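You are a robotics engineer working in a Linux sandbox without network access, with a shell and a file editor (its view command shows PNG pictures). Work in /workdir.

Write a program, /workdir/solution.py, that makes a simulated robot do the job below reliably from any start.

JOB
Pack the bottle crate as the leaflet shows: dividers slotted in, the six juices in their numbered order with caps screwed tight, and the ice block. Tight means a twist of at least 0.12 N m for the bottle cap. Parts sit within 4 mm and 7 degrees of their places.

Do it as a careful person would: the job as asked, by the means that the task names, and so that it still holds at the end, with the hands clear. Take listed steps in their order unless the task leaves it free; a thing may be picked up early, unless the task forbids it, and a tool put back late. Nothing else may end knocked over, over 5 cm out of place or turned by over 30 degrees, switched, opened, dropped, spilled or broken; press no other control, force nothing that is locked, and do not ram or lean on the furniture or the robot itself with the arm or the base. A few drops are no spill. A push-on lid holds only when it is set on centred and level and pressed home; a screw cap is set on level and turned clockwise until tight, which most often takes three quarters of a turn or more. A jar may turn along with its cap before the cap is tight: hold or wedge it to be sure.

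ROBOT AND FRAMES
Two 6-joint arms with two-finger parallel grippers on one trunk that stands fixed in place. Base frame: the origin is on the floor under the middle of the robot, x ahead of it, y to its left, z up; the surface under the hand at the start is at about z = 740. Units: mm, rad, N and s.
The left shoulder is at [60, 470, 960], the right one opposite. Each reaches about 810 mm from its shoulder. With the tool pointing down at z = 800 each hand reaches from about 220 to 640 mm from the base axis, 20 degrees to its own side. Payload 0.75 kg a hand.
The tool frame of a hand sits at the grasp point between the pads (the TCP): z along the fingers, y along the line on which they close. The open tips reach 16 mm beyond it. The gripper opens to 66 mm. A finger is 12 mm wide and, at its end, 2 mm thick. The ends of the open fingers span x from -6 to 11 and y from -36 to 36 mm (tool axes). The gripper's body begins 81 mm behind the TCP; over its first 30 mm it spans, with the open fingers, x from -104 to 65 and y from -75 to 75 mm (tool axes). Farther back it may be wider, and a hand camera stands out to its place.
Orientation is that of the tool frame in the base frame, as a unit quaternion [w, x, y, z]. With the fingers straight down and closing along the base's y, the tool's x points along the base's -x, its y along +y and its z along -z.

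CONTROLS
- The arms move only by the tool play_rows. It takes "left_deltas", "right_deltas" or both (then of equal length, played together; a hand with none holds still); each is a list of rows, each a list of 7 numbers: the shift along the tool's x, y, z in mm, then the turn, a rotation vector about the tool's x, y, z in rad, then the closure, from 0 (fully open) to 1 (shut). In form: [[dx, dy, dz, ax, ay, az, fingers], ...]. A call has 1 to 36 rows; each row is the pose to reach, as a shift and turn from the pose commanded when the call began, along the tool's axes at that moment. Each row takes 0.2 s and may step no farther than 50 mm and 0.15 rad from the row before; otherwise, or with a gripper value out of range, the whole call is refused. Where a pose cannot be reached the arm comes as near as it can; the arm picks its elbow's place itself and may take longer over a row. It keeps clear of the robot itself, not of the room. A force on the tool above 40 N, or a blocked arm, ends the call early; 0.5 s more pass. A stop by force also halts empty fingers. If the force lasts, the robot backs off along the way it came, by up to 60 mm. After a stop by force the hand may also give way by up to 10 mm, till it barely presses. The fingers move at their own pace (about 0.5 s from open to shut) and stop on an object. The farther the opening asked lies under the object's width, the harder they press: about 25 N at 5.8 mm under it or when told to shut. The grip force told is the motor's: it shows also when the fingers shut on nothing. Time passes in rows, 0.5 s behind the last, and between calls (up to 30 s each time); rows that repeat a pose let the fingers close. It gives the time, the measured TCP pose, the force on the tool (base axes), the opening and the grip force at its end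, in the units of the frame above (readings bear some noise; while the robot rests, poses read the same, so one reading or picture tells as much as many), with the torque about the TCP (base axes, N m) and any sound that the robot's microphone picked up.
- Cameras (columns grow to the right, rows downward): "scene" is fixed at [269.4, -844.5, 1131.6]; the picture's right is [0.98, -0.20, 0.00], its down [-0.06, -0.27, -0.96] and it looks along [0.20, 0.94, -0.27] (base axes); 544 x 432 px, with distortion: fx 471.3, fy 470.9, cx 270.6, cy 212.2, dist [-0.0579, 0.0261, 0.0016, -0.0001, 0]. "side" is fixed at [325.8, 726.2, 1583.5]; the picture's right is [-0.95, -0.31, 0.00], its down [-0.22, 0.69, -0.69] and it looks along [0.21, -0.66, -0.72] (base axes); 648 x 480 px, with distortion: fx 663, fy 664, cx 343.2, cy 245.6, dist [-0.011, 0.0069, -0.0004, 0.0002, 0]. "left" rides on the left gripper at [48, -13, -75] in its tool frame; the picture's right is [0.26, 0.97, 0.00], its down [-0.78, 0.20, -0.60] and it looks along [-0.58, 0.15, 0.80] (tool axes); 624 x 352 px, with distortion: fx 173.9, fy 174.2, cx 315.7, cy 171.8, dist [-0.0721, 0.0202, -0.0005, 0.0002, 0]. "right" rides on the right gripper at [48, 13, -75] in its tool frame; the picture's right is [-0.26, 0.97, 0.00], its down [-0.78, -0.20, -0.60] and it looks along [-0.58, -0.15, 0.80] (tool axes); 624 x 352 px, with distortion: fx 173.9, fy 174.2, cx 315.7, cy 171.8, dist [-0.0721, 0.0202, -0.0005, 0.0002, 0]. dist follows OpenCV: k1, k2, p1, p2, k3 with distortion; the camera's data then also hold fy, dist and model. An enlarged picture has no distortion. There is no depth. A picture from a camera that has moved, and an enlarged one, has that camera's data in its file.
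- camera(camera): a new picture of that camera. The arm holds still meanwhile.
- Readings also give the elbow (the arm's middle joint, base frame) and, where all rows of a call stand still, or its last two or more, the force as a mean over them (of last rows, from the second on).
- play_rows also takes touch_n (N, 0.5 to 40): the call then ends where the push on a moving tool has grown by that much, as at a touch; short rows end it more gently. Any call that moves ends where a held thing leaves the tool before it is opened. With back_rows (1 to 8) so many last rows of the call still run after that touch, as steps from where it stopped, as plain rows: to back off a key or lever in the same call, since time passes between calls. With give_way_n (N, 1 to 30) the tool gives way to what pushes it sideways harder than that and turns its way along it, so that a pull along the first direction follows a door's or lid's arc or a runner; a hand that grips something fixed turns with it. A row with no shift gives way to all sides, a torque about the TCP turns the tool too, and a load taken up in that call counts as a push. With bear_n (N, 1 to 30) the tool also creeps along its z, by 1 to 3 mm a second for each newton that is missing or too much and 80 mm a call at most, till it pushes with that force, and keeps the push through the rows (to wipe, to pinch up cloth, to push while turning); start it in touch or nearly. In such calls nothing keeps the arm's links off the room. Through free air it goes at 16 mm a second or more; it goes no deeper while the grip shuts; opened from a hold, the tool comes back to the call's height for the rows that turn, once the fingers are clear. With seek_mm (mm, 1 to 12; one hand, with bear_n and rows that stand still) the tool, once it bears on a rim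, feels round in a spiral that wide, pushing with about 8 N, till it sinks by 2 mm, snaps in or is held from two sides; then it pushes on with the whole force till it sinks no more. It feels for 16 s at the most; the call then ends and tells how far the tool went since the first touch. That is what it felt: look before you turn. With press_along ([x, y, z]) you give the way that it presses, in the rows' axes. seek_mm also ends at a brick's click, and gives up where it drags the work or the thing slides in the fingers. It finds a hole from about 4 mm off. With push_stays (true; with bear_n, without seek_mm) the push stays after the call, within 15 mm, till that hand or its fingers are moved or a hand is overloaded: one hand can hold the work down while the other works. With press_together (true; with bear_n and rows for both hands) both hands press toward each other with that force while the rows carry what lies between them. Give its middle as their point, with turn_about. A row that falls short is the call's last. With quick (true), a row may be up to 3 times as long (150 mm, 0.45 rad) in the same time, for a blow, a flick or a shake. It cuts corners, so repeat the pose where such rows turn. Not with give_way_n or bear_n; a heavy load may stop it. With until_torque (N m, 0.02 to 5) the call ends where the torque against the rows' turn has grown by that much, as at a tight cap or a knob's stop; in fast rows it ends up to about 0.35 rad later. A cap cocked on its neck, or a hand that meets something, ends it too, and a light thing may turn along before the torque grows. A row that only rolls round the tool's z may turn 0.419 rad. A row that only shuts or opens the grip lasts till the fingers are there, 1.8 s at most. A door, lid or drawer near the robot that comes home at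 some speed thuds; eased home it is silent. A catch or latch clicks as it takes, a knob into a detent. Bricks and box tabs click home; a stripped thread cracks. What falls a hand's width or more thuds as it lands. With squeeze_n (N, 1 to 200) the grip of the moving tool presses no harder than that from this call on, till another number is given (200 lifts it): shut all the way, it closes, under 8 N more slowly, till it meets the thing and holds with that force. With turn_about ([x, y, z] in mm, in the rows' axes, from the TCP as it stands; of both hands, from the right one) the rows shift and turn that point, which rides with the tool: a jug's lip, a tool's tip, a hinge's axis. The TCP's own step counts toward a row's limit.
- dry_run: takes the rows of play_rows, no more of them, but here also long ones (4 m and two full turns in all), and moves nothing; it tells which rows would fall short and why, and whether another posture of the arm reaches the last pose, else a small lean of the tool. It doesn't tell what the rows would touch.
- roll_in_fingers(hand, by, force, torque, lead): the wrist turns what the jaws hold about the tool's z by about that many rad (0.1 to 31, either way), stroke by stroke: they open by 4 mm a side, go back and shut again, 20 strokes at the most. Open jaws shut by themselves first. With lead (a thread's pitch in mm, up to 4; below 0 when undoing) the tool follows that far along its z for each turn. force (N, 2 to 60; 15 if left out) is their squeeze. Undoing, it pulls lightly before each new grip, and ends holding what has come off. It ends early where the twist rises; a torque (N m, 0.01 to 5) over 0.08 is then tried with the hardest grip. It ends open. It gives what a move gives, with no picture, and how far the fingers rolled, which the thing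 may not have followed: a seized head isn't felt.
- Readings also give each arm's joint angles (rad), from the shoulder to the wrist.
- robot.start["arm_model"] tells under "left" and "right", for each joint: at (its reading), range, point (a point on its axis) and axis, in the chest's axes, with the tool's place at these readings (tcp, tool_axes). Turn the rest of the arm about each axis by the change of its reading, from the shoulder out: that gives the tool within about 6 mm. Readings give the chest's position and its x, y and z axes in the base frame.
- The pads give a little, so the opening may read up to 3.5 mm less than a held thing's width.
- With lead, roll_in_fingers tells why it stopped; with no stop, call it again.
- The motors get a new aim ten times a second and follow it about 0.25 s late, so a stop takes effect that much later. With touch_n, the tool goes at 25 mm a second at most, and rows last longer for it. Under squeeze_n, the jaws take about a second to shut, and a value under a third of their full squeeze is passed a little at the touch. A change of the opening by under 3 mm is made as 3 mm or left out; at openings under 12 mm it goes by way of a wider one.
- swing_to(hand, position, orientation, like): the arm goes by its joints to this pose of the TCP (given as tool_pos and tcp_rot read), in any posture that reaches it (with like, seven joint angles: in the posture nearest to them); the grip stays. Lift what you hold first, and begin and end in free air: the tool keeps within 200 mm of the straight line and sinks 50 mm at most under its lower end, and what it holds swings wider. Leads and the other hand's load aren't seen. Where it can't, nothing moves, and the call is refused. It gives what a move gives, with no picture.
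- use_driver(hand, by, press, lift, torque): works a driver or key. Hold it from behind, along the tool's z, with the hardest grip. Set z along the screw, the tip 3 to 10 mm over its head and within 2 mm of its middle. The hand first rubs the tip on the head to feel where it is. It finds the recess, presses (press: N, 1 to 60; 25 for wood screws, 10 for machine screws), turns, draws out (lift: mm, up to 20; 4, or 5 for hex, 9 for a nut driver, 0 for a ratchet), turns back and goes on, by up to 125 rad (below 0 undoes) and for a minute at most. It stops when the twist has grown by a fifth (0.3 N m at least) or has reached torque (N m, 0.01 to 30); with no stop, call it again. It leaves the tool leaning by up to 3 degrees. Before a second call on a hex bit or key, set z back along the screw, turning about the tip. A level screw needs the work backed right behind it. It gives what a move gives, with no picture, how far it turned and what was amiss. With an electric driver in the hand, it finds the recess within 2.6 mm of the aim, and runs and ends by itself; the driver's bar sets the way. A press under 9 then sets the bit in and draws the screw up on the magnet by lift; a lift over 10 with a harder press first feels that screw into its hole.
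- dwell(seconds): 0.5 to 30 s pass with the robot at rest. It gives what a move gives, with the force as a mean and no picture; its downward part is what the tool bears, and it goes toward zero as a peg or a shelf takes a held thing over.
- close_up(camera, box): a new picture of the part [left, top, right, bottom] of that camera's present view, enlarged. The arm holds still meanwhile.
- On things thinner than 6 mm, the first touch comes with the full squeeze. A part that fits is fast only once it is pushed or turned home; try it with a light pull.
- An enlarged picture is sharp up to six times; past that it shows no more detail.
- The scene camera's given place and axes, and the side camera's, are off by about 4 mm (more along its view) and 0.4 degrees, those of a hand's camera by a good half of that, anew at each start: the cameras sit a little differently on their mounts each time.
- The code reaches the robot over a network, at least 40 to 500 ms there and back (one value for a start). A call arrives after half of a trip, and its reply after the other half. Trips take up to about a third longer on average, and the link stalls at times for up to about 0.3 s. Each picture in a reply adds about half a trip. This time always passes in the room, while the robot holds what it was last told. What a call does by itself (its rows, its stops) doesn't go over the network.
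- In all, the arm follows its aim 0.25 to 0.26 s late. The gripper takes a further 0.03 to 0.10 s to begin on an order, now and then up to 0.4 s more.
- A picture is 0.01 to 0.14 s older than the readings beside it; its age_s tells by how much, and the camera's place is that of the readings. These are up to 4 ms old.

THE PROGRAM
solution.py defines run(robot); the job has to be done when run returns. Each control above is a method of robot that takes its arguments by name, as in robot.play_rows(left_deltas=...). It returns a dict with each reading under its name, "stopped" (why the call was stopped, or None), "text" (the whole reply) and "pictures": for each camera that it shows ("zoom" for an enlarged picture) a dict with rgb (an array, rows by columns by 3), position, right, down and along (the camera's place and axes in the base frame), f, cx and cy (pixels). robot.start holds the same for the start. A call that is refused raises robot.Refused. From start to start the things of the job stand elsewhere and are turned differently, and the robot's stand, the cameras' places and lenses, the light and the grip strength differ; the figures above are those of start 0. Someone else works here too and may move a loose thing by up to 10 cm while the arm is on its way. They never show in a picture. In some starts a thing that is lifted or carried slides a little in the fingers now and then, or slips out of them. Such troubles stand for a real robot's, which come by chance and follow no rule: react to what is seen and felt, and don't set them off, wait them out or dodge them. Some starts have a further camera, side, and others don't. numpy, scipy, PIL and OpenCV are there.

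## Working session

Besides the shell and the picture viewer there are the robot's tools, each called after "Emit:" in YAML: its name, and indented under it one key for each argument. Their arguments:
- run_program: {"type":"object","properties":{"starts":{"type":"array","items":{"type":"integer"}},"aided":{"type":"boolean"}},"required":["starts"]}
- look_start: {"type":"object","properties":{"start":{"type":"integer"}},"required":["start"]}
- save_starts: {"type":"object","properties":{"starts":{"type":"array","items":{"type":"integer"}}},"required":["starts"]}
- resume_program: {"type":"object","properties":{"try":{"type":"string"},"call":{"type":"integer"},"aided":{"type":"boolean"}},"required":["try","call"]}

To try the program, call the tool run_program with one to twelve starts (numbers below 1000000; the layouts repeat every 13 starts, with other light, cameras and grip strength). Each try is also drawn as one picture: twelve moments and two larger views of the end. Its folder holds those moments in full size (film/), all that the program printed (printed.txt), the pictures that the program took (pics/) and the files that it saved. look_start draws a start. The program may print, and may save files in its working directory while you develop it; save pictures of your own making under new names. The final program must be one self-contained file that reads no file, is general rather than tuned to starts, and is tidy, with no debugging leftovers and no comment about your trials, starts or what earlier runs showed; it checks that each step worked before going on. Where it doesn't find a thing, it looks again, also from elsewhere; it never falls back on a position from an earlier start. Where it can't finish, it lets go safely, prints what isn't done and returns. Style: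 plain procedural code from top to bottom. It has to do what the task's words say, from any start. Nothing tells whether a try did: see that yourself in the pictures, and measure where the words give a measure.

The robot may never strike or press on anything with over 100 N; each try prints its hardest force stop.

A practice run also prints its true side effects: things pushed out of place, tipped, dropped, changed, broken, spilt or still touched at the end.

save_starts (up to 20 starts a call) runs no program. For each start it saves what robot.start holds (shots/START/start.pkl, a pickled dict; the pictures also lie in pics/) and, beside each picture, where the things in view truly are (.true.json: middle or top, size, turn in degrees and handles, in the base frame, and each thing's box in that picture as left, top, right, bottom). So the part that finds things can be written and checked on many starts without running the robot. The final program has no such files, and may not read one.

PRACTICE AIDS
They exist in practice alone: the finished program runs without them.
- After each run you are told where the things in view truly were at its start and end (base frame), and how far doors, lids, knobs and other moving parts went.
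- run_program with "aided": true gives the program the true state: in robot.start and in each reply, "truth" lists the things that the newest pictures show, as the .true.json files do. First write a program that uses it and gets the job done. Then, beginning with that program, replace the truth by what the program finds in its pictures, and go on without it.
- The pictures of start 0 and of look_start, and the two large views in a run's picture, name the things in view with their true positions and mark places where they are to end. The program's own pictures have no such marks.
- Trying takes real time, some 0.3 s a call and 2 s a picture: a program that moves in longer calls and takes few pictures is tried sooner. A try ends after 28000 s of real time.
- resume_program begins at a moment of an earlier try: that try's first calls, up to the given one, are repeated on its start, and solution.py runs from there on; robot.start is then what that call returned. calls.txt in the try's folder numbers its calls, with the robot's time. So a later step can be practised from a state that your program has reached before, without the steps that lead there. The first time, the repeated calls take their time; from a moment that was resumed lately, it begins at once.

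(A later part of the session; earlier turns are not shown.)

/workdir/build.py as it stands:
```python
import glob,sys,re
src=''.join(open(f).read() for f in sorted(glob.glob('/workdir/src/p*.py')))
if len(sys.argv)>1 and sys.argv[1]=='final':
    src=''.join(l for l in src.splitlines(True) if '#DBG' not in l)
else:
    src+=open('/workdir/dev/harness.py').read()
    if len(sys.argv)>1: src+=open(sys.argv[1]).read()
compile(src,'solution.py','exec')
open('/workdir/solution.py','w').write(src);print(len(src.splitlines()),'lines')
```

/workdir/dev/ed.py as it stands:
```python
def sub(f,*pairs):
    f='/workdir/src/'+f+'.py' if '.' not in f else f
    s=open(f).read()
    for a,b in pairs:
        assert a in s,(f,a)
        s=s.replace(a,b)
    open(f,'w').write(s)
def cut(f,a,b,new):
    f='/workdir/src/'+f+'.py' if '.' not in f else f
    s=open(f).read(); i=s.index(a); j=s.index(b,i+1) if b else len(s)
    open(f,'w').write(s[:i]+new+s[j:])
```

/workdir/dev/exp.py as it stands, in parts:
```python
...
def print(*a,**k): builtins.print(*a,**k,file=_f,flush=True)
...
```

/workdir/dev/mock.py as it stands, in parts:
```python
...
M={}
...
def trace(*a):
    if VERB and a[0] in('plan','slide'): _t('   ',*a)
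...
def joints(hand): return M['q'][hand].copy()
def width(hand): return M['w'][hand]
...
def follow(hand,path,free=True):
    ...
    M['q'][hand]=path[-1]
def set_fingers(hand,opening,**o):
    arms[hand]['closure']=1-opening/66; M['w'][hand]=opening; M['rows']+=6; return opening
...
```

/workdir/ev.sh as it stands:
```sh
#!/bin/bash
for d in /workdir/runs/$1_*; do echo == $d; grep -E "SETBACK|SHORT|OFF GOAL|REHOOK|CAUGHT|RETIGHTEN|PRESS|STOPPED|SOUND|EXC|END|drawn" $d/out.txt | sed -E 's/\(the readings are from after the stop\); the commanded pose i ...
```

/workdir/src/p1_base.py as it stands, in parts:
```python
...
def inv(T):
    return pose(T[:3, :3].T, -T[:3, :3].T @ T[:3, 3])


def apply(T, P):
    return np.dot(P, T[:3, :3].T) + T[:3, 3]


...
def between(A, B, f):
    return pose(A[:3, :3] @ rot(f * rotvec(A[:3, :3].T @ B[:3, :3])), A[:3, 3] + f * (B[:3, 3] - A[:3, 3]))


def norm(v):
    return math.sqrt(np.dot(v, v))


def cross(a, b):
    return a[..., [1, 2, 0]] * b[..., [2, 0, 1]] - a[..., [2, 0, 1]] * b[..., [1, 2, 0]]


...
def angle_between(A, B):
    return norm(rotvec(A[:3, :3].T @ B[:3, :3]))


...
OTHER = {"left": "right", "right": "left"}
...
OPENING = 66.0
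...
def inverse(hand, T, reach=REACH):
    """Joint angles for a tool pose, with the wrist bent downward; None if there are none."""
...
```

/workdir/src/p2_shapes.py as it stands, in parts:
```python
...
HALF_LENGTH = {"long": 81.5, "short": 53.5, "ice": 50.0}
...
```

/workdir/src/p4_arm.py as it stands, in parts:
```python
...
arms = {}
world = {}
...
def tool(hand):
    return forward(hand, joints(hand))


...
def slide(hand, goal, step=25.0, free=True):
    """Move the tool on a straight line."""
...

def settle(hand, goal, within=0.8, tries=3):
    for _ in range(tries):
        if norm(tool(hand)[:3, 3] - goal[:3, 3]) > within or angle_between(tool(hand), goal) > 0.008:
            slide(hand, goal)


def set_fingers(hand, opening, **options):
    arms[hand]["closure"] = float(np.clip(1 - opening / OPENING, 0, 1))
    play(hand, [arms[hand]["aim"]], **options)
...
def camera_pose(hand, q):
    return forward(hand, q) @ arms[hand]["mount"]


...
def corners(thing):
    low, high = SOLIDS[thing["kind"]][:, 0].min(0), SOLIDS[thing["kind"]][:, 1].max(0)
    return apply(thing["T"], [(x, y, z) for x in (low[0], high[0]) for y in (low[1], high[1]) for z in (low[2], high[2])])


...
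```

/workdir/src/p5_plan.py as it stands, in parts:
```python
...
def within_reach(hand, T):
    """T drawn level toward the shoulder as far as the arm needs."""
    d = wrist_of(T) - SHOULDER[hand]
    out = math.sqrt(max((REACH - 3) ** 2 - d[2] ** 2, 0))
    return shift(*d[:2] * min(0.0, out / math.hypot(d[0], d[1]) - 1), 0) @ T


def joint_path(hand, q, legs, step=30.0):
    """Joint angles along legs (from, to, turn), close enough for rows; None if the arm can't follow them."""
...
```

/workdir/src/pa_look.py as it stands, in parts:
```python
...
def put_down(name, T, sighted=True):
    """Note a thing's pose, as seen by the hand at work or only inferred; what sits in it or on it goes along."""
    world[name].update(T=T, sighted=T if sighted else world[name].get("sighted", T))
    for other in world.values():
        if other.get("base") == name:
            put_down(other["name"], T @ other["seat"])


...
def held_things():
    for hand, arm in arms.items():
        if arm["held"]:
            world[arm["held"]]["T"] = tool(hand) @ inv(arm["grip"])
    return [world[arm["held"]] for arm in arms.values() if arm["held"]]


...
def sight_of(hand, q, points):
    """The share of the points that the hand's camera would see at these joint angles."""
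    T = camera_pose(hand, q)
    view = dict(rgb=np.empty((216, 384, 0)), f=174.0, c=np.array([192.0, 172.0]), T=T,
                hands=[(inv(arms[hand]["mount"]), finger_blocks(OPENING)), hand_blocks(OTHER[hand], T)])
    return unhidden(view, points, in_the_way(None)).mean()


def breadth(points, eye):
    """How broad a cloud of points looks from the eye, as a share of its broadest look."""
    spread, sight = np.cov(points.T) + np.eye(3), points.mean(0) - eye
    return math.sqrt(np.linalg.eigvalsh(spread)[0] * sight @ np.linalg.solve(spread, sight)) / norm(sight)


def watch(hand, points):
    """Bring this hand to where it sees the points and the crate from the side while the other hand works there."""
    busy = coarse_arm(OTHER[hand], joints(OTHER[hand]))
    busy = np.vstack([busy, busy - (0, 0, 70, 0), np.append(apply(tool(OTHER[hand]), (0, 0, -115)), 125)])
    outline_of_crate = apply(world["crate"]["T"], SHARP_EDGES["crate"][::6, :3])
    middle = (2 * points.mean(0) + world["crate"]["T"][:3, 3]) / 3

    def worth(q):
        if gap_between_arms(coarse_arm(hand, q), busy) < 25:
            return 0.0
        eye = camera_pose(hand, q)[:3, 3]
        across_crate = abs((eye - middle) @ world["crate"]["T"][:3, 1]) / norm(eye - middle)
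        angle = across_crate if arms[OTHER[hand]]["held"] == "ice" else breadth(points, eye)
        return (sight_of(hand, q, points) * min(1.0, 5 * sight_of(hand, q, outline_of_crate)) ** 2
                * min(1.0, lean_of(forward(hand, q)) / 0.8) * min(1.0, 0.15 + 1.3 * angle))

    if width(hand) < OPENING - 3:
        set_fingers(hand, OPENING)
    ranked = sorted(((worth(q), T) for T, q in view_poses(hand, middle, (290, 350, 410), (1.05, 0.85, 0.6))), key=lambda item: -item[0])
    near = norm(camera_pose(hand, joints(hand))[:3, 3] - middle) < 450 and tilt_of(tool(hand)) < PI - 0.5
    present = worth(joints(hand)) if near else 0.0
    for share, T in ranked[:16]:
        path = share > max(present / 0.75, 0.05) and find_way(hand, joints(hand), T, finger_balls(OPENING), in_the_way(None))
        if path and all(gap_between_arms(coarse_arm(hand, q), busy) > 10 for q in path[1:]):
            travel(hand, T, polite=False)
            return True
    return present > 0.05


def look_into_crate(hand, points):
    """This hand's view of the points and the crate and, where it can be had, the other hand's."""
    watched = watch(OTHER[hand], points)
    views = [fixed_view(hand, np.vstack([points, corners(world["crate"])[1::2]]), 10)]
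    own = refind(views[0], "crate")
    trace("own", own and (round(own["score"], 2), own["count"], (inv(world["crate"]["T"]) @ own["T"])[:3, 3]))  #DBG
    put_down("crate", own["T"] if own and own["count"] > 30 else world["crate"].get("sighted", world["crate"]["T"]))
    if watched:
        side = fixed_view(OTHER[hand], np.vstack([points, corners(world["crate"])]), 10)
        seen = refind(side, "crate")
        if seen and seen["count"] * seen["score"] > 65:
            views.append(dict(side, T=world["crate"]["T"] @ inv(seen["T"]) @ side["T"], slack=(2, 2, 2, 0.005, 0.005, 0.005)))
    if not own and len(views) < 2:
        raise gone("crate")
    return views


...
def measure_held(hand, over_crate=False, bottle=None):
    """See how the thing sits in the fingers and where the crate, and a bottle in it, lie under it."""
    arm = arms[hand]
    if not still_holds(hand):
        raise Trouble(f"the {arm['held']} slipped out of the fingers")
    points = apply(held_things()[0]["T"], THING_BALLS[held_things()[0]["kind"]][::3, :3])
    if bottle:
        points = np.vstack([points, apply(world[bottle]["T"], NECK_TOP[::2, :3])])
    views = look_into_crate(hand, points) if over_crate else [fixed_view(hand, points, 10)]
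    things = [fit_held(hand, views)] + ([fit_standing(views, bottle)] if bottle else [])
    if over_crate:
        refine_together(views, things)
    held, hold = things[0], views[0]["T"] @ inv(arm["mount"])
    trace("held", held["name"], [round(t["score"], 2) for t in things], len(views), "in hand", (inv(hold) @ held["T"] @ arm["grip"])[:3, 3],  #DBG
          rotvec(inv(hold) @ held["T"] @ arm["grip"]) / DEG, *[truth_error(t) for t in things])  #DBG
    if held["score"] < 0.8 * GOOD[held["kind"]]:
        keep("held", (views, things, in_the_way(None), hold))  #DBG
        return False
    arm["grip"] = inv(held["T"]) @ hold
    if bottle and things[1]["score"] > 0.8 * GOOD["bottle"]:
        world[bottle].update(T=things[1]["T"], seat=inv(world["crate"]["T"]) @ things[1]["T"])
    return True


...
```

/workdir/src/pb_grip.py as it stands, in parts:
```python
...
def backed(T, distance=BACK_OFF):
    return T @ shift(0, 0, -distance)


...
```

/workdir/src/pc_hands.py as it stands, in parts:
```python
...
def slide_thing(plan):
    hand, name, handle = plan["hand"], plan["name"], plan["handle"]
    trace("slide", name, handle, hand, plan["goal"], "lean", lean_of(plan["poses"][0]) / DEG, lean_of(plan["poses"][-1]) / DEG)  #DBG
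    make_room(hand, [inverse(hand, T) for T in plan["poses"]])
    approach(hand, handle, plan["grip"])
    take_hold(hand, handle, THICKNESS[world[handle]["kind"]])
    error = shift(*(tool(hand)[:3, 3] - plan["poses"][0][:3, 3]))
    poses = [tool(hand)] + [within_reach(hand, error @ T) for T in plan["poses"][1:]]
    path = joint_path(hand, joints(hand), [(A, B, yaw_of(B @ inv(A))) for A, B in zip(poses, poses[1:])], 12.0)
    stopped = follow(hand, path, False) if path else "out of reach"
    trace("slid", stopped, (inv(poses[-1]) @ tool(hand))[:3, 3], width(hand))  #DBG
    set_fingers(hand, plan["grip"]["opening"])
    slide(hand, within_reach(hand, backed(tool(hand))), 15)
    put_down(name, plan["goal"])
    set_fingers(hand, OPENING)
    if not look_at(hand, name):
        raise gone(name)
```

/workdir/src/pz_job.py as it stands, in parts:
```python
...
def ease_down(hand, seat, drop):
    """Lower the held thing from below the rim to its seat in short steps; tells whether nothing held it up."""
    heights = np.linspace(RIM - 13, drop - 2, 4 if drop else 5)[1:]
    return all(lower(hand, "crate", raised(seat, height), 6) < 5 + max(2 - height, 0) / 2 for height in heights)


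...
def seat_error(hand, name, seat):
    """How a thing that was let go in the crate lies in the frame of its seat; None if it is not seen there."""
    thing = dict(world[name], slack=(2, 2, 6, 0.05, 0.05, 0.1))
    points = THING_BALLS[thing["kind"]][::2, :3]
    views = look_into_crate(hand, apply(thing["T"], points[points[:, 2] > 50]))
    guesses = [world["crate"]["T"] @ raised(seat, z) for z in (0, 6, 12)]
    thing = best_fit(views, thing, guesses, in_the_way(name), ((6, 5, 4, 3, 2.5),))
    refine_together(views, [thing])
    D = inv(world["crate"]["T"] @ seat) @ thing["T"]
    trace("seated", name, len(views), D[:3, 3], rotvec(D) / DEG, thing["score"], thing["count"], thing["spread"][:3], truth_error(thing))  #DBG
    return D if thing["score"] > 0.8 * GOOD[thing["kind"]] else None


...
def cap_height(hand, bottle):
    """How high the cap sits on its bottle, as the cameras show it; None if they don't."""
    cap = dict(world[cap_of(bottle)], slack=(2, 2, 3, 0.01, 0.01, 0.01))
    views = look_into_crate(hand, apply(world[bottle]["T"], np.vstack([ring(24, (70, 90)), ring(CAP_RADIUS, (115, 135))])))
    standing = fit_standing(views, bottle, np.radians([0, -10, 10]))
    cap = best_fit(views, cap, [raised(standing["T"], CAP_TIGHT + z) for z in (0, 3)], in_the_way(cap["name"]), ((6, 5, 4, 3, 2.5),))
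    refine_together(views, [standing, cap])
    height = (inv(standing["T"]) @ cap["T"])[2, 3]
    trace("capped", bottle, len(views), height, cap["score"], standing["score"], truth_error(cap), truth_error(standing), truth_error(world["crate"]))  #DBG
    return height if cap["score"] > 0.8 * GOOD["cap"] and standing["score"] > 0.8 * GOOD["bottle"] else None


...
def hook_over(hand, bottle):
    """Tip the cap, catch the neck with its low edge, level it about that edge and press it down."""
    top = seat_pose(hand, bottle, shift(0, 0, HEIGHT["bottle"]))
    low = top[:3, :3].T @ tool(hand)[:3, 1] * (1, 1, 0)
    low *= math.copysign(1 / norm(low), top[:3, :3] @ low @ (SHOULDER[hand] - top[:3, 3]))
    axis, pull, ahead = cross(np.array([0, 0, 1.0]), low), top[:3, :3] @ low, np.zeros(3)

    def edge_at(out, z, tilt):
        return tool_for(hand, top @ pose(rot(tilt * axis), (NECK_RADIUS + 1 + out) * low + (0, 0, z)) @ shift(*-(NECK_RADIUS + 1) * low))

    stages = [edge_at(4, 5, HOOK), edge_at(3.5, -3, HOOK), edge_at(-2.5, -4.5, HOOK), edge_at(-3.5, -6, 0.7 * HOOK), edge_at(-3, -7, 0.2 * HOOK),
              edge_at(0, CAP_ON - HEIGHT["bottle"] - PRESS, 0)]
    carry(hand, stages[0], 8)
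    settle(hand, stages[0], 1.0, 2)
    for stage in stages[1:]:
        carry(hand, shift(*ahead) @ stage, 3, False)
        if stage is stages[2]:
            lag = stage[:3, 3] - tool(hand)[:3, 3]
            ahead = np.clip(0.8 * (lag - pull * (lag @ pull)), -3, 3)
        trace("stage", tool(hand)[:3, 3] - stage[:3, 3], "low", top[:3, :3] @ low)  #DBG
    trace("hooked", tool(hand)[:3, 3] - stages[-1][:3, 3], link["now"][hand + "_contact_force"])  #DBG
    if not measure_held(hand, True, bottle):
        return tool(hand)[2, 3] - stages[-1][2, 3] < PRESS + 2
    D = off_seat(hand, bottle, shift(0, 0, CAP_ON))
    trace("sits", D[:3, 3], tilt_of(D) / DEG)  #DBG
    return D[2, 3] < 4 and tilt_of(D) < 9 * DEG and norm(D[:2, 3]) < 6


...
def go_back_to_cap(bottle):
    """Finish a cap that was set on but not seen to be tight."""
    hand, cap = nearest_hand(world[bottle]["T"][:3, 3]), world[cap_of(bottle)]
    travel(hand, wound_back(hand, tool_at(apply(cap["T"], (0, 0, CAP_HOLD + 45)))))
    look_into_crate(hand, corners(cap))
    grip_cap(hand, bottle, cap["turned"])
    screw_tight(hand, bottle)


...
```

```bash
cd /workdir; grep "#533" runs/046_start59/out.txt | cut -c1-200; cat > /tmp/e.py <<'E'
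exec(open('dev/ed.py').read())
cut('p4_arm','def settle(','def set_fingers','''def settle(hand, goal, within=0.8, tries=3):
    """Nudge the tool to the goal; a joint that stuck and then jumped earns two more tries."""
    for allowed in [within] * tries + [3.0] * 2:
        if norm(tool(hand)[:3, 3] - goal[:3, 3]) > allowed or angle_between(tool(hand), goal) > (0.008 if allowed == within else 0.03):
            slide(hand, goal)


''')
cut('pc_hands','    path = joint_path(hand, joints(hand), [(A, B, yaw_of','    set_fingers(hand, OPENING)\n    if not look_at','''    stopped = follow(hand, [inverse(hand, between(A, B, share), np.inf) for A, B in zip(poses, poses[1:])
                            for share in np.linspace(0, 1, int(norm(B[:3, 3] - A[:3, 3]) / 12) + 2)[1:]], False)
    trace("slid", stopped, (inv(poses[-1]) @ tool(hand))[:3, 3], width(hand))  #DBG
    done = np.argmin([norm(T[:3, 3] - tool(hand)[:3, 3]) + 100 * angle_between(T, tool(hand)) for T in poses]) / (len(poses) - 1)
    put_down(name, between(world[name]["T"], plan["goal"], done if stopped else 1.0))
    set_fingers(hand, plan["grip"]["opening"])
    slide(hand, within_reach(hand, backed(tool(hand))), 15)
''')
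cut('pa_look','def breadth(','def watch(','''def best_sight(hand, thing):
    """The level direction along which a second camera adds most to what this hand's camera shows of the thing."""
    if thing["kind"] in HALF_LENGTH:
        return thing["T"][:3, 0 if thing["kind"] == "ice" else 1]
    across = cross(thing["T"][:3, 3] - camera_pose(hand, joints(hand))[:3, 3], np.array([0, 0, 1.0]))
    return across / norm(across)


''')
sub('pa_look',('def watch(hand, points):','def watch(hand, points, direction):'),
('''        eye = camera_pose(hand, q)[:3, 3]
        across_crate = abs((eye - middle) @ world["crate"]["T"][:3, 1]) / norm(eye - middle)
        angle = across_crate if arms[OTHER[hand]]["held"] == "ice" else breadth(points, eye)
''','''        sight = points.mean(0) - camera_pose(hand, q)[:3, 3]
'''),('min(1.0, 0.15 + 1.3 * angle))','min(1.0, 0.2 + 1.3 * abs(sight @ direction) / norm(sight)))'),
('def look_into_crate(hand, points):\n    """This hand\'s view of the points and the crate','def look_into_crate(hand, thing, points):\n    """This hand\'s view of these points at a thing and of the crate'),
('watch(OTHER[hand], points)','watch(OTHER[hand], points, best_sight(hand, thing))'),
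('look_into_crate(hand, points) if over_crate','look_into_crate(hand, held_things()[0], points) if over_crate'))
sub('pz_job',('look_into_crate(hand, apply(thing["T"]','look_into_crate(hand, thing, apply(thing["T"]'),
('look_into_crate(hand, apply(world[bottle]','look_into_crate(hand, cap, apply(world[bottle]'),
('look_into_crate(hand, corners(cap))','look_into_crate(hand, cap, corners(cap))'),
('< 5 + max(2 - height, 0) / 2 for','< 5 + max(2 - height, 0) for'),
('norm(D[:2, 3]) < 6','norm(D[:2, 3]) < 10'))
E
python3 /tmp/e.py; sed -n 25,50p dev/mock.py
```

```text
#533 t858 c218 held cap 6 [0.97, 0.69] 2 in hand [ 1.8  0.3 -0.2] [  1.2 -10.5   6.3] TRUE [278.0, 71.0, 875.0] y-150.0 t13 err [-3.8  1.5  0.7] 81.8 TRUE [277.0, 74.0, 810.0] y-92.0 t1 err [-3.6  0.2
#533 t858 c218 sits [ 1.  -0.9  0.8] 10.96
#533 t858 c218 REHOOK
    M['rows']+=len(path)+3.5
    M['q'][hand]=path[-1]
def set_fingers(hand,opening,**o):
    arms[hand]['closure']=1-opening/66; M['w'][hand]=opening; M['rows']+=6; return opening
def take_hold(hand,name,thickness):
    arms[hand]['closure']=1;M['w'][hand]=thickness; M['picks'].append(name.replace('bottle ','b').replace('cap ','c').replace('short ','s')+hand[0].upper()+'%d'%round(lean_of(tool(hand))/DEG))
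def look_at(hand,name): return True
def look_into_crate(hand,points):
    w=watch(OTHER[hand],points); M['watch'].append(int(w))
    if not w: note('unwatched',arms[hand]['held'])
def measure_held(hand,over_crate=False,bottle=None):
    points = apply(held_things()[0]["T"], THING_BALLS[held_things()[0]["kind"]][::3, :3])
    if bottle: points = np.vstack([points, apply(world[bottle]["T"], NECK_TOP[::2, :3])])
    if over_crate: look_into_crate(hand,points)
    return True
def seat_error(hand,name,seat): return np.eye(4)
link['now']={}
def twist(hand,angle,sink=0.0):
    q=joints(hand); qs=[]
    for f in np.linspace(0,1,int(abs(angle)/0.39)+2): p=q.copy(); p[5]-=SIDE[hand]*angle*f; qs.append(p)
    follow(hand,qs); return 0
def cap_height(*a): return 115.5
def tighten(hand,bottle,turned=0): twist(hand,5.2);twist(hand,-2.2);M['rows']+=150;return 8
def layout(n):
    rng=np.random.default_rng(n); world.clear(); k={'bottle':0,'cap':0}; tt=true_things(n%13)
    for t in tt:
```

```bash
cd /workdir; python3 - <<'E'
exec(open('dev/ed.py').read())
sub('dev/mock.py',('def look_into_crate(hand,points):\n    w=watch(OTHER[hand],points); M[\'watch\'].append(int(w))','def look_into_crate(hand,thing,points):\n    d=best_sight(hand,thing); w=watch(OTHER[hand],points,d); s=points.mean(0)-camera_pose(OTHER[hand],joints(OTHER[hand]))[:3,3]; M[\'watch\'].append(int(w)); ANG.append((thing["kind"],abs(s@d)/norm(s),sight_of(OTHER[hand],joints(OTHER[hand]),points)))'),
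('look_into_crate(hand,points)\n    return True','look_into_crate(hand,held_things()[0],points)\n    return True'),('link[\'now\']={}','link[\'now\']={}; ANG=[]'))
open('dev/mock.py','a').write('''
for k in ('long','short','bottle','cap','ice'):
    a=np.array([x[1:] for x in ANG if x[0]==k]); print(k,len(a),np.percentile(a,[3,15,50],axis=0).T.round(2).tolist())
''')
E
python3 build.py; (timeout 560 python3 dev/mock.py 0-6 > /tmp/m1.txt 2>&1 &) ; timeout 560 python3 dev/mock.py 6-13 > /tmp/m2.txt 2>&1; cut -c1-60 /tmp/m1.txt /tmp/m2.txt | grep -E "^[0-9]"; grep -hE "^[a-z]" /tmp/m1.txt /tmp/m2.txt | cut -c1-200; grep -ho "{.*" /tmp/m1.txt /tmp/m2.txt | cut -c1-200
```

```text
2613 lines
0 ok cpu 51 sim 860 crate (340,-40,-81) rack 9/-4 23 c2L0 c3
1 ok cpu 36 sim 785 crate (320,0,114) rack 0/0 19 crateR0 lo
2 ok cpu 49 sim 836 crate (360,-40,-35) rack 9/0 24 b1L0 c5R
3 ok cpu 51 sim 839 crate (300,-40,-89) rack 0/0 22 b5L0 c1R
4 ok cpu 47 sim 835 crate (320,-20,-113) rack 9/-4 22 c3R0 c
5 ok cpu 50 sim 838 crate (320,-60,-92) rack 38/-24 22 b5L0 
6 ok cpu 51 sim 801 crate (300,-20,-82) rack 0/0 21 b2L0 c1R
7 ok cpu 72 sim 927 crate (300,0,-90) rack 9/-1 25 b3L0 c1R1
8 ok cpu 57 sim 830 crate (320,-20,-95) rack 0/0 21 b3L0 c6R
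9 ok cpu 57 sim 891 crate (340,-20,-69) rack 20/-4 24 c3L0 c
10 ok cpu 50 sim 882 crate (360,-40,118) rack 0/0 24 b2L0 b3
11 ok cpu 39 sim 810 crate (300,-60,91) rack 0/0 21 c6R0 cra
12 ok cpu 32 sim 793 crate (340,-40,62) rack 0/0 20 crateL0 
long 12 [[0.68, 0.69, 0.84], [0.19, 0.58, 0.64]]
short 24 [[0.48, 0.58, 0.69], [0.54, 0.54, 0.59]]
bottle 108 [[0.39, 0.67, 0.82], [0.41, 0.52, 0.6]]
cap 108 [[0.52, 0.63, 0.78], [0.09, 0.12, 0.88]]
ice 18 [[0.46, 0.53, 0.71], [0.33, 0.41, 0.48]]
long 14 [[0.62, 0.67, 0.9], [0.58, 0.58, 0.64]]
short 28 [[0.21, 0.66, 0.79], [0.38, 0.54, 0.61]]
bottle 126 [[0.51, 0.72, 0.83], [0.42, 0.5, 0.6]]
cap 126 [[0.43, 0.58, 0.83], [0.09, 0.12, 0.88]]
ice 21 [[0.69, 0.76, 0.87], [0.36, 0.41, 0.59]]
{'HIT carry left -1.0 []': 1, 'unwatched bottle 2': 3}
{}
{'HIT carry right -1.0 []': 1, 'unwatched long': 1}
{}
{'unwatched short a': 1}
{}
{'HIT carry right -1.0 []': 1}
{"HIT carry right 1.0 ['crate']": 1, "HIT let_go left -0.2 ['cap 1']": 1}
{}
{'HIT carry left -1.0 []': 1, 'HIT carry right -1.0 []': 1}
{'HIT carry right -1.0 []': 1}
{'HIT carry right -1.0 []': 1}
{}
```

```bash
cd /workdir; sed -e 's/^for k in (.long.,.short.*/print([(round(float(x[1]),2),round(float(x[2]),2)) for x in ANG if x[0]=="cap"])\nfor k in ():/' dev/mock.py > /tmp/mock2.py; timeout 200 python3 /tmp/mock2.py 12-13 | tail -1
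```

```text
[(0.98, 0.88), (0.98, 0.88), (0.98, 0.09), (0.98, 0.85), (0.98, 0.85), (0.37, 0.18), (0.98, 0.88), (0.98, 0.88), (0.97, 0.12), (0.91, 0.76), (0.91, 0.79), (0.5, 0.15), (0.45, 0.91), (0.45, 0.88), (0.45, 0.15), (0.84, 0.88), (0.83, 0.88), (0.83, 0.12)]
```

Emit:
run_program:
  starts: [52,53,54,57]
  aided: true

```text
start 52: the program ran to its end; ended at 1431 s after 945 calls; force stops 0; side effects: none; picture: runs/047_start52/film.png
truly, at the start (base frame, mm): bottle crate middle [534.0, 115.0, 773.0], turned -81.0 degrees; long divider middle [673.0, -109.0, 775.0], turned -97.0 degrees; short divider middle [601.0, -101.0, 775.0], turned -97.0 degrees; short divider middle [637.0, -105.0, 775.0], turned -97.0 degrees; ice block middle [375.0, 202.0, 784.0], turned 69.0 degrees; juice bottle middle [460.0, 303.0, 804.0], turned -113.0 degrees; juice bottle middle [659.0, 149.0, 804.0], turned -120.0 degrees; juice bottle middle [662.0, 376.0, 804.0], turned 91.0 degrees; juice bottle middle [623.0, 304.0, 804.0], turned -6.0 degrees; juice bottle middle [303.0, 248.0, 804.0], turned -87.0 degrees; juice bottle middle [552.0, 287.0, 804.0], turned -13.0 degrees; bottle cap middle [452.0, -168.0, 748.0], turned -1.0 degrees; bottle cap middle [372.0, -19.0, 748.0], turned 37.0 degrees; bottle cap middle [361.0, 62.0, 748.0], turned 12.0 degrees; bottle cap middle [678.0, -262.0, 748.0], turned -79.0 degrees; bottle cap middle [536.0, -218.0, 748.0], turned 158.0 degrees
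truly, at the end (base frame, mm): bottle crate middle [347.0, -38.0, 773.0], turned -66.0 degrees; long divider middle [341.0, -22.0, 775.0], turned -66.0 degrees; short divider middle [352.0, -48.0, 775.0], turned -156.0 degrees; short divider middle [329.0, 3.0, 775.0], turned -156.0 degrees; ice block middle [381.0, -117.0, 790.0], turned 24.0 degrees; juice bottle middle [292.0, 15.0, 810.0], turned -156.0 degrees; juice bottle middle [315.0, -32.0, 810.0], turned -156.0 degrees; juice bottle middle [340.0, -87.0, 810.0], turned 25.0 degrees; juice bottle middle [343.0, 38.0, 810.0], turned -66.0 degrees; juice bottle middle [366.0, -12.0, 810.0], turned -74.0 degrees; juice bottle middle [392.0, -63.0, 810.0], turned -67.0 degrees; bottle cap middle [392.0, -63.0, 869.0], turned 35.0 degrees; bottle cap middle [343.0, 38.0, 869.0], turned 103.0 degrees; bottle cap middle [340.0, -87.0, 869.0], turned 71.0 degrees; bottle cap middle [315.0, -32.0, 869.0], turned -45.0 degrees; bottle cap middle [292.0, 15.0, 869.0], turned -105.0 degrees
The crate is packed.

start 53: the program ran to its end; ended at 1397 s after 862 calls; force stops 0; side effects: none; picture: runs/047_start53/film.png
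truly, at the start (base frame, mm): bottle crate middle [387.0, -65.0, 773.0], turned 174.0 degrees; long divider middle [654.0, -290.0, 775.0], turned -99.0 degrees; short divider middle [583.0, -279.0, 775.0], turned -99.0 degrees; short divider middle [618.0, -284.0, 775.0], turned -99.0 degrees; ice block middle [581.0, -64.0, 784.0], turned -1.0 degrees; juice bottle middle [609.0, 224.0, 804.0], turned 17.0 degrees; juice bottle middle [645.0, -149.0, 804.0], turned 95.0 degrees; juice bottle middle [418.0, 128.0, 804.0], turned -145.0 degrees; juice bottle middle [639.0, 42.0, 804.0], turned 119.0 degrees; juice bottle middle [592.0, 143.0, 804.0], turned 53.0 degrees; juice bottle middle [331.0, 217.0, 804.0], turned -93.0 degrees; bottle cap middle [522.0, -212.0, 748.0], turned -10.0 degrees; bottle cap middle [458.0, -228.0, 748.0], turned -30.0 degrees; bottle cap middle [516.0, -295.0, 748.0], turned -20.0 degrees; bottle cap middle [539.0, 21.0, 748.0], turned -82.0 degrees; bottle cap middle [277.0, -227.0, 748.0], turned 27.0 degrees
truly, at the end (base frame, mm): bottle crate middle [349.0, -61.0, 773.0], turned 173.0 degrees; long divider middle [365.0, -64.0, 775.0], turned 173.0 degrees; short divider middle [338.0, -60.0, 775.0], turned -97.0 degrees; short divider middle [394.0, -67.0, 775.0], turned -97.0 degrees; ice block middle [265.0, -47.0, 790.0], turned 83.0 degrees; juice bottle middle [425.0, -42.0, 810.0], turned -6.0 degrees; juice bottle middle [368.0, -36.0, 810.0], turned 82.0 degrees; juice bottle middle [313.0, -29.0, 810.0], turned 172.0 degrees; juice bottle middle [419.0, -97.0, 810.0], turned 173.0 degrees; juice bottle middle [361.0, -90.0, 810.0], turned -14.0 degrees; juice bottle middle [307.0, -84.0, 810.0], turned -97.0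 degrees; bottle cap middle [307.0, -84.0, 869.0], turned 79.0 degrees; bottle cap middle [419.0, -97.0, 869.0], turned 48.0 degrees; bottle cap middle [361.0, -90.0, 869.0], turned 62.0 degrees; bottle cap middle [313.0, -29.0, 869.0], turned 4.0 degrees; bottle cap middle [425.0, -42.0, 869.0], turned 80.0 degrees
The crate is packed.

start 54: the program ran to its end; ended at 1303 s after 954 calls; force stops 0; side effects: none; picture: runs/047_start54/film.png
truly, at the start (base frame, mm): bottle crate middle [536.0, -14.0, 773.0], turned -95.0 degrees; long divider middle [697.0, -311.0, 775.0], turned -85.0 degrees; short divider middle [626.0, -318.0, 775.0], turned -85.0 degrees; short divider middle [662.0, -314.0, 775.0], turned -85.0 degrees; ice block middle [643.0, -13.0, 784.0], turned 93.0 degrees; juice bottle middle [398.0, 60.0, 804.0], turned -39.0 degrees; juice bottle middle [452.0, 237.0, 804.0], turned -104.0 degrees; juice bottle middle [272.0, 223.0, 804.0], turned -147.0 degrees; juice bottle middle [670.0, 170.0, 804.0], turned -76.0 degrees; juice bottle middle [550.0, 174.0, 804.0], turned 97.0 degrees; juice bottle middle [667.0, 91.0, 804.0], turned 104.0 degrees; bottle cap middle [507.0, -185.0, 748.0], turned -84.0 degrees; bottle cap middle [339.0, -266.0, 748.0], turned 26.0 degrees; bottle cap middle [423.0, -181.0, 748.0], turned -77.0 degrees; bottle cap middle [315.0, -148.0, 748.0], turned -50.0 degrees; bottle cap middle [362.0, -77.0, 748.0], turned -27.0 degrees
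truly, at the end (base frame, mm): bottle crate middle [326.0, -58.0, 773.0], turned -83.0 degrees; long divider middle [323.0, -42.0, 775.0], turned -83.0 degrees; short divider middle [328.0, -70.0, 775.0], turned -173.0 degrees; short divider middle [320.0, -14.0, 775.0], turned -173.0 degrees; ice block middle [338.0, -140.0, 790.0], turned 7.0 degrees; juice bottle middle [290.0, 11.0, 810.0], turned -81.0 degrees; juice bottle middle [296.0, -44.0, 810.0], turned -178.0 degrees; juice bottle middle [304.0, -100.0, 810.0], turned -173.0 degrees; juice bottle middle [345.0, 17.0, 810.0], turned -80.0 degrees; juice bottle middle [354.0, -38.0, 810.0], turned 97.0 degrees; juice bottle middle [360.0, -93.0, 810.0], turned 98.0 degrees; bottle cap middle [345.0, 17.0, 869.0], turned -3.0 degrees; bottle cap middle [304.0, -100.0, 869.0], turned 96.0 degrees; bottle cap middle [290.0, 11.0, 869.0], turned 78.0 degrees; bottle cap middle [296.0, -44.0, 869.0], turned 11.0 degrees; bottle cap middle [360.0, -93.0, 869.0], turned 65.0 degrees
The crate is packed.

start 57: the program ran to its end; ended at 1459 s after 900 calls; force stops 0; side effects: none; picture: runs/047_start57/film.png
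truly, at the start (base frame, mm): bottle crate middle [522.0, 43.0, 773.0], turned -92.0 degrees; long divider middle [661.0, -187.0, 775.0], turned -89.0 degrees; short divider middle [589.0, -187.0, 775.0], turned -89.0 degrees; short divider middle [625.0, -187.0, 775.0], turned -89.0 degrees; ice block middle [672.0, -39.0, 784.0], turned 173.0 degrees; juice bottle middle [720.0, 348.0, 804.0], turned 112.0 degrees; juice bottle middle [568.0, 281.0, 804.0], turned -80.0 degrees; juice bottle middle [367.0, 151.0, 804.0], turned -117.0 degrees; juice bottle middle [475.0, 275.0, 804.0], turned 83.0 degrees; juice bottle middle [400.0, 50.0, 804.0], turned 61.0 degrees; juice bottle middle [375.0, 235.0, 804.0], turned -98.0 degrees; bottle cap middle [515.0, -135.0, 748.0], turned -8.0 degrees; bottle cap middle [528.0, -197.0, 748.0], turned 126.0 degrees; bottle cap middle [330.0, 19.0, 748.0], turned 86.0 degrees; bottle cap middle [249.0, -192.0, 748.0], turned -15.0 degrees; bottle cap middle [464.0, -258.0, 748.0], turned 132.0 degrees
truly, at the end (base frame, mm): bottle crate middle [352.0, -38.0, 773.0], turned -78.0 degrees; long divider middle [349.0, -22.0, 775.0], turned -78.0 degrees; short divider middle [355.0, -50.0, 775.0], turned -168.0 degrees; short divider middle [343.0, 5.0, 775.0], turned -168.0 degrees; ice block middle [370.0, -121.0, 790.0], turned -168.0 degrees; juice bottle middle [310.0, 27.0, 810.0], turned 101.0 degrees; juice bottle middle [321.0, -29.0, 810.0], turned -78.0 degrees; juice bottle middle [332.0, -84.0, 810.0], turned -167.0 degrees; juice bottle middle [364.0, 36.0, 810.0], turned 106.0 degrees; juice bottle middle [376.0, -18.0, 810.0], turned 12.0 degrees; juice bottle middle [388.0, -73.0, 810.0], turned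 -78.0 degrees; bottle cap middle [321.0, -29.0, 869.0], turned 68.0 degrees; bottle cap middle [310.0, 27.0, 869.0], turned -138.0 degrees; bottle cap middle [364.0, 36.0, 869.0], turned -40.0 degrees; bottle cap middle [332.0, -84.0, 869.0], turned -67.0 degrees; bottle cap middle [388.0, -73.0, 869.0], turned -146.0 degrees
The crate is packed.
```

```bash
cd /workdir; ./ev.sh 047 30; cat > dev/yaws.py <<'E'
import re,sys,glob
for d in sorted(sum([glob.glob('/workdir/runs/%s_*'%a) for a in sys.argv[1:]],[])):
    out=[];st=None
    for l in open(d+'/out.txt'):
        if ' straighten ' in l: st=l.split('straighten')[1].strip()
        if ' tight ' in l: tq=re.findall(r'\[([^\]]*)\]',l)[0].split(',')[-1]
        if ' capped ' in l:
            m=re.findall(r'y(-?[\d.]+) t(\d+) err \[[^\]]*\] (-?[\d.]+)',l)
            if len(m)==3:
                w=lambda a:(a+45)%90-45
                true=w(float(m[1][0])-float(m[2][0])); est=true+float(m[1][2])-float(m[2][2])
                out.append('b%s %3.0f/%5.1f'%(l.split()[5],true,est))
    print(d[-11:],'  '.join(out))
E
python3 dev/yaws.py 043 045 046 047
```

```text
== /workdir/runs/047_start52
#276 t459 c81 drawn [-3.3  1.  21.2] [9.9, -5.1, -2.6]
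#853 t1295 c219 drawn [-0.4 -1.  12.5] [2.5, 11.0, -5.9]
#887 t1350 c230 CAUGHT 0.00
#916 t1378 c241 PRESS HOME ice
#945 t1431 c246 END
== /workdir/runs/047_start53
#322 t535 c101 drawn [ 0.1  1.4 14.1] [9.2, -6.5, -4.6]
#825 t1333 c202 drawn [ 1.3 -0.8 14.4] [8.7, 9.5, -4.9]
#862 t1397 c216 END
== /workdir/runs/047_start54
#132 t237 c49 CAUGHT -0.00
#374 t526 c118 drawn [-0.6  0.7 15. ] [11.2, -6.1, -3.8]
#472 t644 c149 drawn [-0.2  1.7 15.5] [9.2, -6.3, -5.2]
#862 t1174 c228 drawn [-0.7 -0.6 11.6] [9.1, 5.4, -5.6]
#889 t1214 c237 CAUGHT 0.00
#903 t1232 c244 CAUGHT 0.00
#922 t1251 c251 CAUGHT 0.00
#954 t1303 c261 END
== /workdir/runs/047_start57
#834 t1359 c234 drawn [ 0.1 -1.7  9.2] [8.1, 8.1, -4.8]
#884 t1425 c249 PRESS HOME ice
#900 t1458 c251 END
043_start37 
043_start43 b5   0/ -2.9  b6   0/ -2.1  b1   1/  0.4  b4   0/  6.1  b2   0/ -0.6  b3   0/ -4.2
043_start44 b3   1/  1.4  b5  -1/ -0.5  b4   1/  1.8  b6   0/  1.0  b1   0/  5.2  b2  -1/ -0.5
043_start46 b1  -1/  4.8  b6   1/ -2.1  b4   5/  2.0  b4   0/ -1.1  b2   1/  4.1  b3   0/ -1.6  b5  -3/  0.4
045_start47 b3   0/ -2.6  b6   0/ -1.1  b1   0/  0.0  b2   0/  4.7  b4   0/  4.5  b5  -2/  1.1
045_start48 b4   1/ -6.3  b3  -1/  1.0  b6   0/  0.7  b1   0/  0.6  b2   0/  0.1  b5  -1/ -8.7
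045_start49 b1   0/  5.5  b2   1/  2.3  b4  -1/  1.6  b3   0/ -0.9  b6   1/ -2.1  b5   0/  7.5
045_start50 b1   0/ 14.5  b1   0/  0.0  b2   0/  0.6  b4   0/  8.6  b3   0/ -1.9  b5  -1/ -4.5  b6   1/  1.7
046_start51 b1   1/ -2.5  b2   0/ -1.8  b3   1/ -1.7  b4   0/  2.8  b5   0/  1.0  b6   2/  2.3
046_start55 b2   2/  3.9  b3   0/  1.1  b5   0/  1.7  b6   0/  1.8  b1   0/ -0.6  b4   0/  2.8
046_start56 b5  -5/  5.2  b6   1/  0.1  b1   0/  1.2  b4   0/  0.9  b2   2/  0.1  b3  -1/  1.9
046_start59 b1   0/  5.4  b6   1/ -1.3  b4   0/ -5.3  b2  -2/ -7.6  b3   1/  7.8  b5   1/ -1.0
047_start52 b3   1/  4.7  b4   0/  5.7  b5  -8/ -6.5  b6  -1/  0.6  b1   0/  3.1  b2   0/ -8.6
047_start53 b1   1/ -1.7  b2  -1/ -0.6  b4   0/ -2.2  b5  -8/ -1.0  b6   0/ -1.4  b3  -1/  0.3
047_start54 b2  -6/ -8.8  b3  -1/ -1.6  b5   0/ -1.4  b6   1/ -9.0  b1   2/ -5.6  b4   3/  3.4
047_start57 b3   1/  4.1  b5  -1/ -1.2  b4   3/  5.6  b6   0/  3.5  b1  -1/ -3.8  b2   0/ -0.2
```

```bash
cd /workdir; cat > dev/yaws2.py <<'E'
import re,sys,glob
for d in sorted(sum([glob.glob('/workdir/runs/%s_*'%a) for a in sys.argv[1:]],[])):
    for l in open(d+'/out.txt'):
        if ' straighten ' in l: st=l.split('straighten')[1].strip()
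        if ' tight ' in l: tq=re.findall(r'\[([^\]]*)\]',l)[0].split(',')[-6:]; turned=l.split()[4]; F=re.findall(r'\[([^\]]*)\]',l)[1]
        if ' centred ' in l: ce=l.split('centred')[1].strip()
        if ' capped ' in l:
            m=re.findall(r'y(-?[\d.]+) t(\d+) err \[[^\]]*\] (-?[\d.]+)',l)
            if len(m)==3:
                w=lambda a:(a+45)%90-45
                true=w(float(m[1][0])-float(m[2][0]))
                if l.split()[5] in '25' or abs(true)>2: print(d[-6:],l.split()[0],'b%s %3.0f'%(l.split()[5],true),turned,''.join(tq),st,ce,F)
E
python3 dev/yaws2.py 045 046 047
```

```text
tart47 #942 b2   0 8.30  0.07 0.06 0.13 0.24 0.25 0.35 [-0.01, -0.03] [-1.2  0.2 -0.1] 5.6, 4.4, -0.6
tart47 #1081 b5  -2 8.40  0.04 0.03 0.15 0.21 0.24 0.36 [0.01, -0.04] [0.2 0.4 0.2] -0.8, -2.1, -0.3
tart48 #832 b2   0 8.40  0.06 0.13 0.17 0.24 0.24 0.35 [-0.03, -0.0] [ 0.7  0.6 -0. ] 1.2, -3.2, 0.1
tart48 #894 b5  -1 8.60  0.17 0.22 0.24 0.18 0.28 0.34 [-0.05, -0.01] [-0.6 -1.1 -0.7] 2.7, 3.9, -0.5
tart49 #584 b2   1 8.20  0.06 0.13 0.18 0.24 0.24 0.32 [-0.06, -0.09] [0.6 1.  1.2] -2.3, -3.6, 6.8
tart49 #819 b5   0 8.30  0.05 0.05 0.06 0.24 0.27 0.42 [-0.04, -0.02] [0.7 0.2 0.6] 2.5, 2.1, 0.5
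tart50 #539 b2   0 8.30  0.07 0.07 0.11 0.21 0.24 0.4 [-0.04, -0.04] [-0.9 -0.3  0.1] -1.7, -3.6, 2.5
tart50 #717 b5  -1 8.40  0.07 0.05 0.15 0.22 0.27 0.33 [-0.03, -0.02] [-0.6 -0.3 -0.3] 2.8, 1.5, -0.1
tart51 #591 b2   0 8.30  0.13 0.17 0.22 0.23 0.26 0.49 [-0.05, -0.02] [0.  2.2 1. ] -2.8, -5.6, 3.0
tart51 #772 b5   0 8.30  0.01 0.08 0.09 0.25 0.22 0.44 [-0.08, -0.05] [ 0.4  0.6 -0.1] -1.1, -4.9, 1.2
tart55 #590 b2   2 8.20  0.07 0.17 0.21 0.24 0.25 0.21 [-0.02, -0.03] [0.  0.5 0.5] 4.0, 4.8, 0.3
tart55 #692 b5   0 8.40  0.06 0.11 0.23 0.22 0.27 0.21 [-0.04, -0.01] [0.5 0.5 0.2] -2.3, -4.9, -0.3
tart56 #540 b5  -5 8.30  0.04 0.05 0.1 0.22 0.24 0.48 [-0.0, -0.01] [-0.6 -0.1 -0.3] -0.6, -3.0, 0.3
tart56 #793 b2   2 8.20  0.04 0.07 0.03 0.13 0.22 0.28 [-0.07, -0.08] [-0.4  0.3 -0.7] 1.6, -1.0, -0.3
tart59 #779 b2  -2 8.30  0.14 0.14 0.18 0.22 0.27 0.41 [-0.04, -0.06] [ 0.6 -0.2  0.6] 4.3, 5.0, -0.5
tart59 #905 b5   1 8.30  0.06 0.08 0.1 0.26 0.23 0.34 [-0.06, -0.03] [-0.5 -0.1  0.1] -1.0, -4.3, 2.7
tart52 #669 b5  -8 8.40  0.03 0.11 0.22 0.24 0.27 0.37 [-0.05, -0.03] [-0.6  0.6  0. ] 3.7, 4.3, -0.2
tart52 #844 b2   0 8.30  0.01 0.06 0.09 0.22 0.23 0.31 [-0.05, -0.03] [ 0.4 -0.1  0.2] -1.7, -4.3, 0.2
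tart53 #578 b2  -1 8.60  0.26 0.24 0.28 0.17 0.23 0.39 [-0.05, -0.04] [-0.4  0.9 -0.1] -0.7, -3.8, 2.9
tart53 #694 b5  -8 8.60  0.25 0.25 0.19 0.19 0.24 0.36 [-0.01, -0.04] [ 0.2  0.6 -0.2] -0.2, -4.0, 3.1
tart54 #579 b2  -6 8.30  0.07 0.04 0.11 0.21 0.26 0.49 [-0.01, 0.02] [-0.5  0.   0.2] -1.4, -1.3, 0.6
tart54 #687 b5   0 8.30  0.05 0.07 0.1 0.2 0.22 0.31 [0.0, 0.01] [-0.1  1.3  1.9] 2.0, 3.6, 0.1
tart54 #854 b4   3 8.20  0.06 0.03 0.07 0.12 0.24 0.36 [-0.01, -0.05] [-0.3 -0.4 -0.2] -2.3, -3.5, 4.7
tart57 #601 b5  -1 8.40  0.06 0.12 0.23 0.23 0.24 0.38 [0.02, 0.0] [ 0.2 -0.8 -0.7] 3.9, 5.5, -0.9
tart57 #659 b4   3 8.20  0.01 0.17 0.21 0.24 0.24 0.35 [-0.01, -0.07] [ 0.9  0.4 -0.1] -1.7, 1.2, 3.6
tart57 #825 b2   0 8.30  0.07 0.07 0.06 0.21 0.26 0.35 [0.01, -0.02] [0.4 0.7 0.3] 0.1, -1.1, -0.3
```

```bash
cd /workdir; cat > dev/yaws3.py <<'E'
import re,sys,glob
for d in sorted(sum([glob.glob('/workdir/runs/%s_*'%a) for a in sys.argv[1:]],[])):
    out=[]
    for l in open(d+'/out.txt'):
        m=re.findall(r'TRUE \[([^\]]*)\] y(-?[\d.]+) t(\d+) err \[([^\]]*)\] (-?[\d.]+)',l)
        if ' held cap' in l: on=m
        if ' tight ' in l: turned=l.split()[4]
        if ' capped ' in l and len(m)==3 and len(on)==2:
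            w=lambda a:(a+45)%90-45
            true=w(float(m[1][1])-float(m[2][1]))
            ok=all(sum(float(x)**2 for x in k[3].split())<150 for k in (on[0],m[0]))
            rel=((float(on[0][1])-float(on[1][1]))-(float(m[0][1])-float(m[1][1])))%360
            if ok: out.append('b%s %2.0f %s %3.0f |'%(l.split()[5],true,turned[:3],rel))
    print(d[-7:],' '.join(out))
E
python3 dev/yaws3.py 043 045 046 047
```

```text
start37 
start43 b5  0 8.3  90 | b6  0 8.3  90 | b1  1 8.3  91 | b4  0 8.2  90 | b3  0 8.3  90 |
start44 b3  1 8.3  90 | b4  1 8.3  90 | b6  0 8.4  90 | b1  0 8.3  90 | b2 -1 8.3  90 |
start46 b1 -1 8.4  90 | b6  1 8.3  90 | b4  5 8.2  90 | b4  0 8.8  91 | b3  0 8.3  90 | b5 -3 8.4  88 |
start47 b3  0 10. 224 | b1  0 8.3  91 | b2  0 8.3  90 | b4  0 8.4  90 | b5 -2 8.4  91 |
start48 b4  1 8.3  90 | b3 -1 13.   6 | b1  0 8.3  90 | b2  0 8.4  90 | b5 -1 8.6  90 |
start49 b1  0 8.3  89 | b2  1 8.2  91 | b3  0 8.3  91 | b6  1 8.3  90 | b5  0 8.3  90 |
start50 b2  0 8.3  90 | b4  0 8.3  90 | b3  0 8.3  91 | b5 -1 8.4  90 | b6  1 8.3  89 |
start51 b2  0 8.3  91 | b3  1 8.2  89 | b4  0 8.3  89 | b5  0 8.3  90 | b6  2 8.5  90 |
start55 b2  2 8.2  90 | b3  0 8.3  90 | b5  0 8.4  90 | b6  0 8.3  90 | b1  0 8.2  90 |
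start56 b5 -5 8.3  85 | b6  1 8.3  90 | b1  0 8.3  90 | b4  0 8.4  91 | b3 -1 8.3  90 |
start59 b1  0 8.4  90 | b4  0 8.3  91 | b2 -2 8.3  90 | b3  1 8.4  90 | b5  1 8.3  90 |
start52 b3  1 8.4  86 | b4  0 8.3  90 | b6 -1 8.3  90 | b1  0 8.3  90 | b2  0 8.3  90 |
start53 b1  1 8.3  90 | b4  0 8.3  90 | b5 -8 8.6  84 | b6  0 8.4  89 | b3 -1 8.5  89 |
start54 b2 -6 8.3  85 | b3 -1 8.3  89 | b6  1 8.2  89 | b1  2 8.3  93 | b4  3 8.2  91 |
start57 b3  1 8.3  91 | b4  3 8.2  90 | b6  0 8.3  90 | b1 -1 8.3  90 | b2  0 8.3  90 |
```

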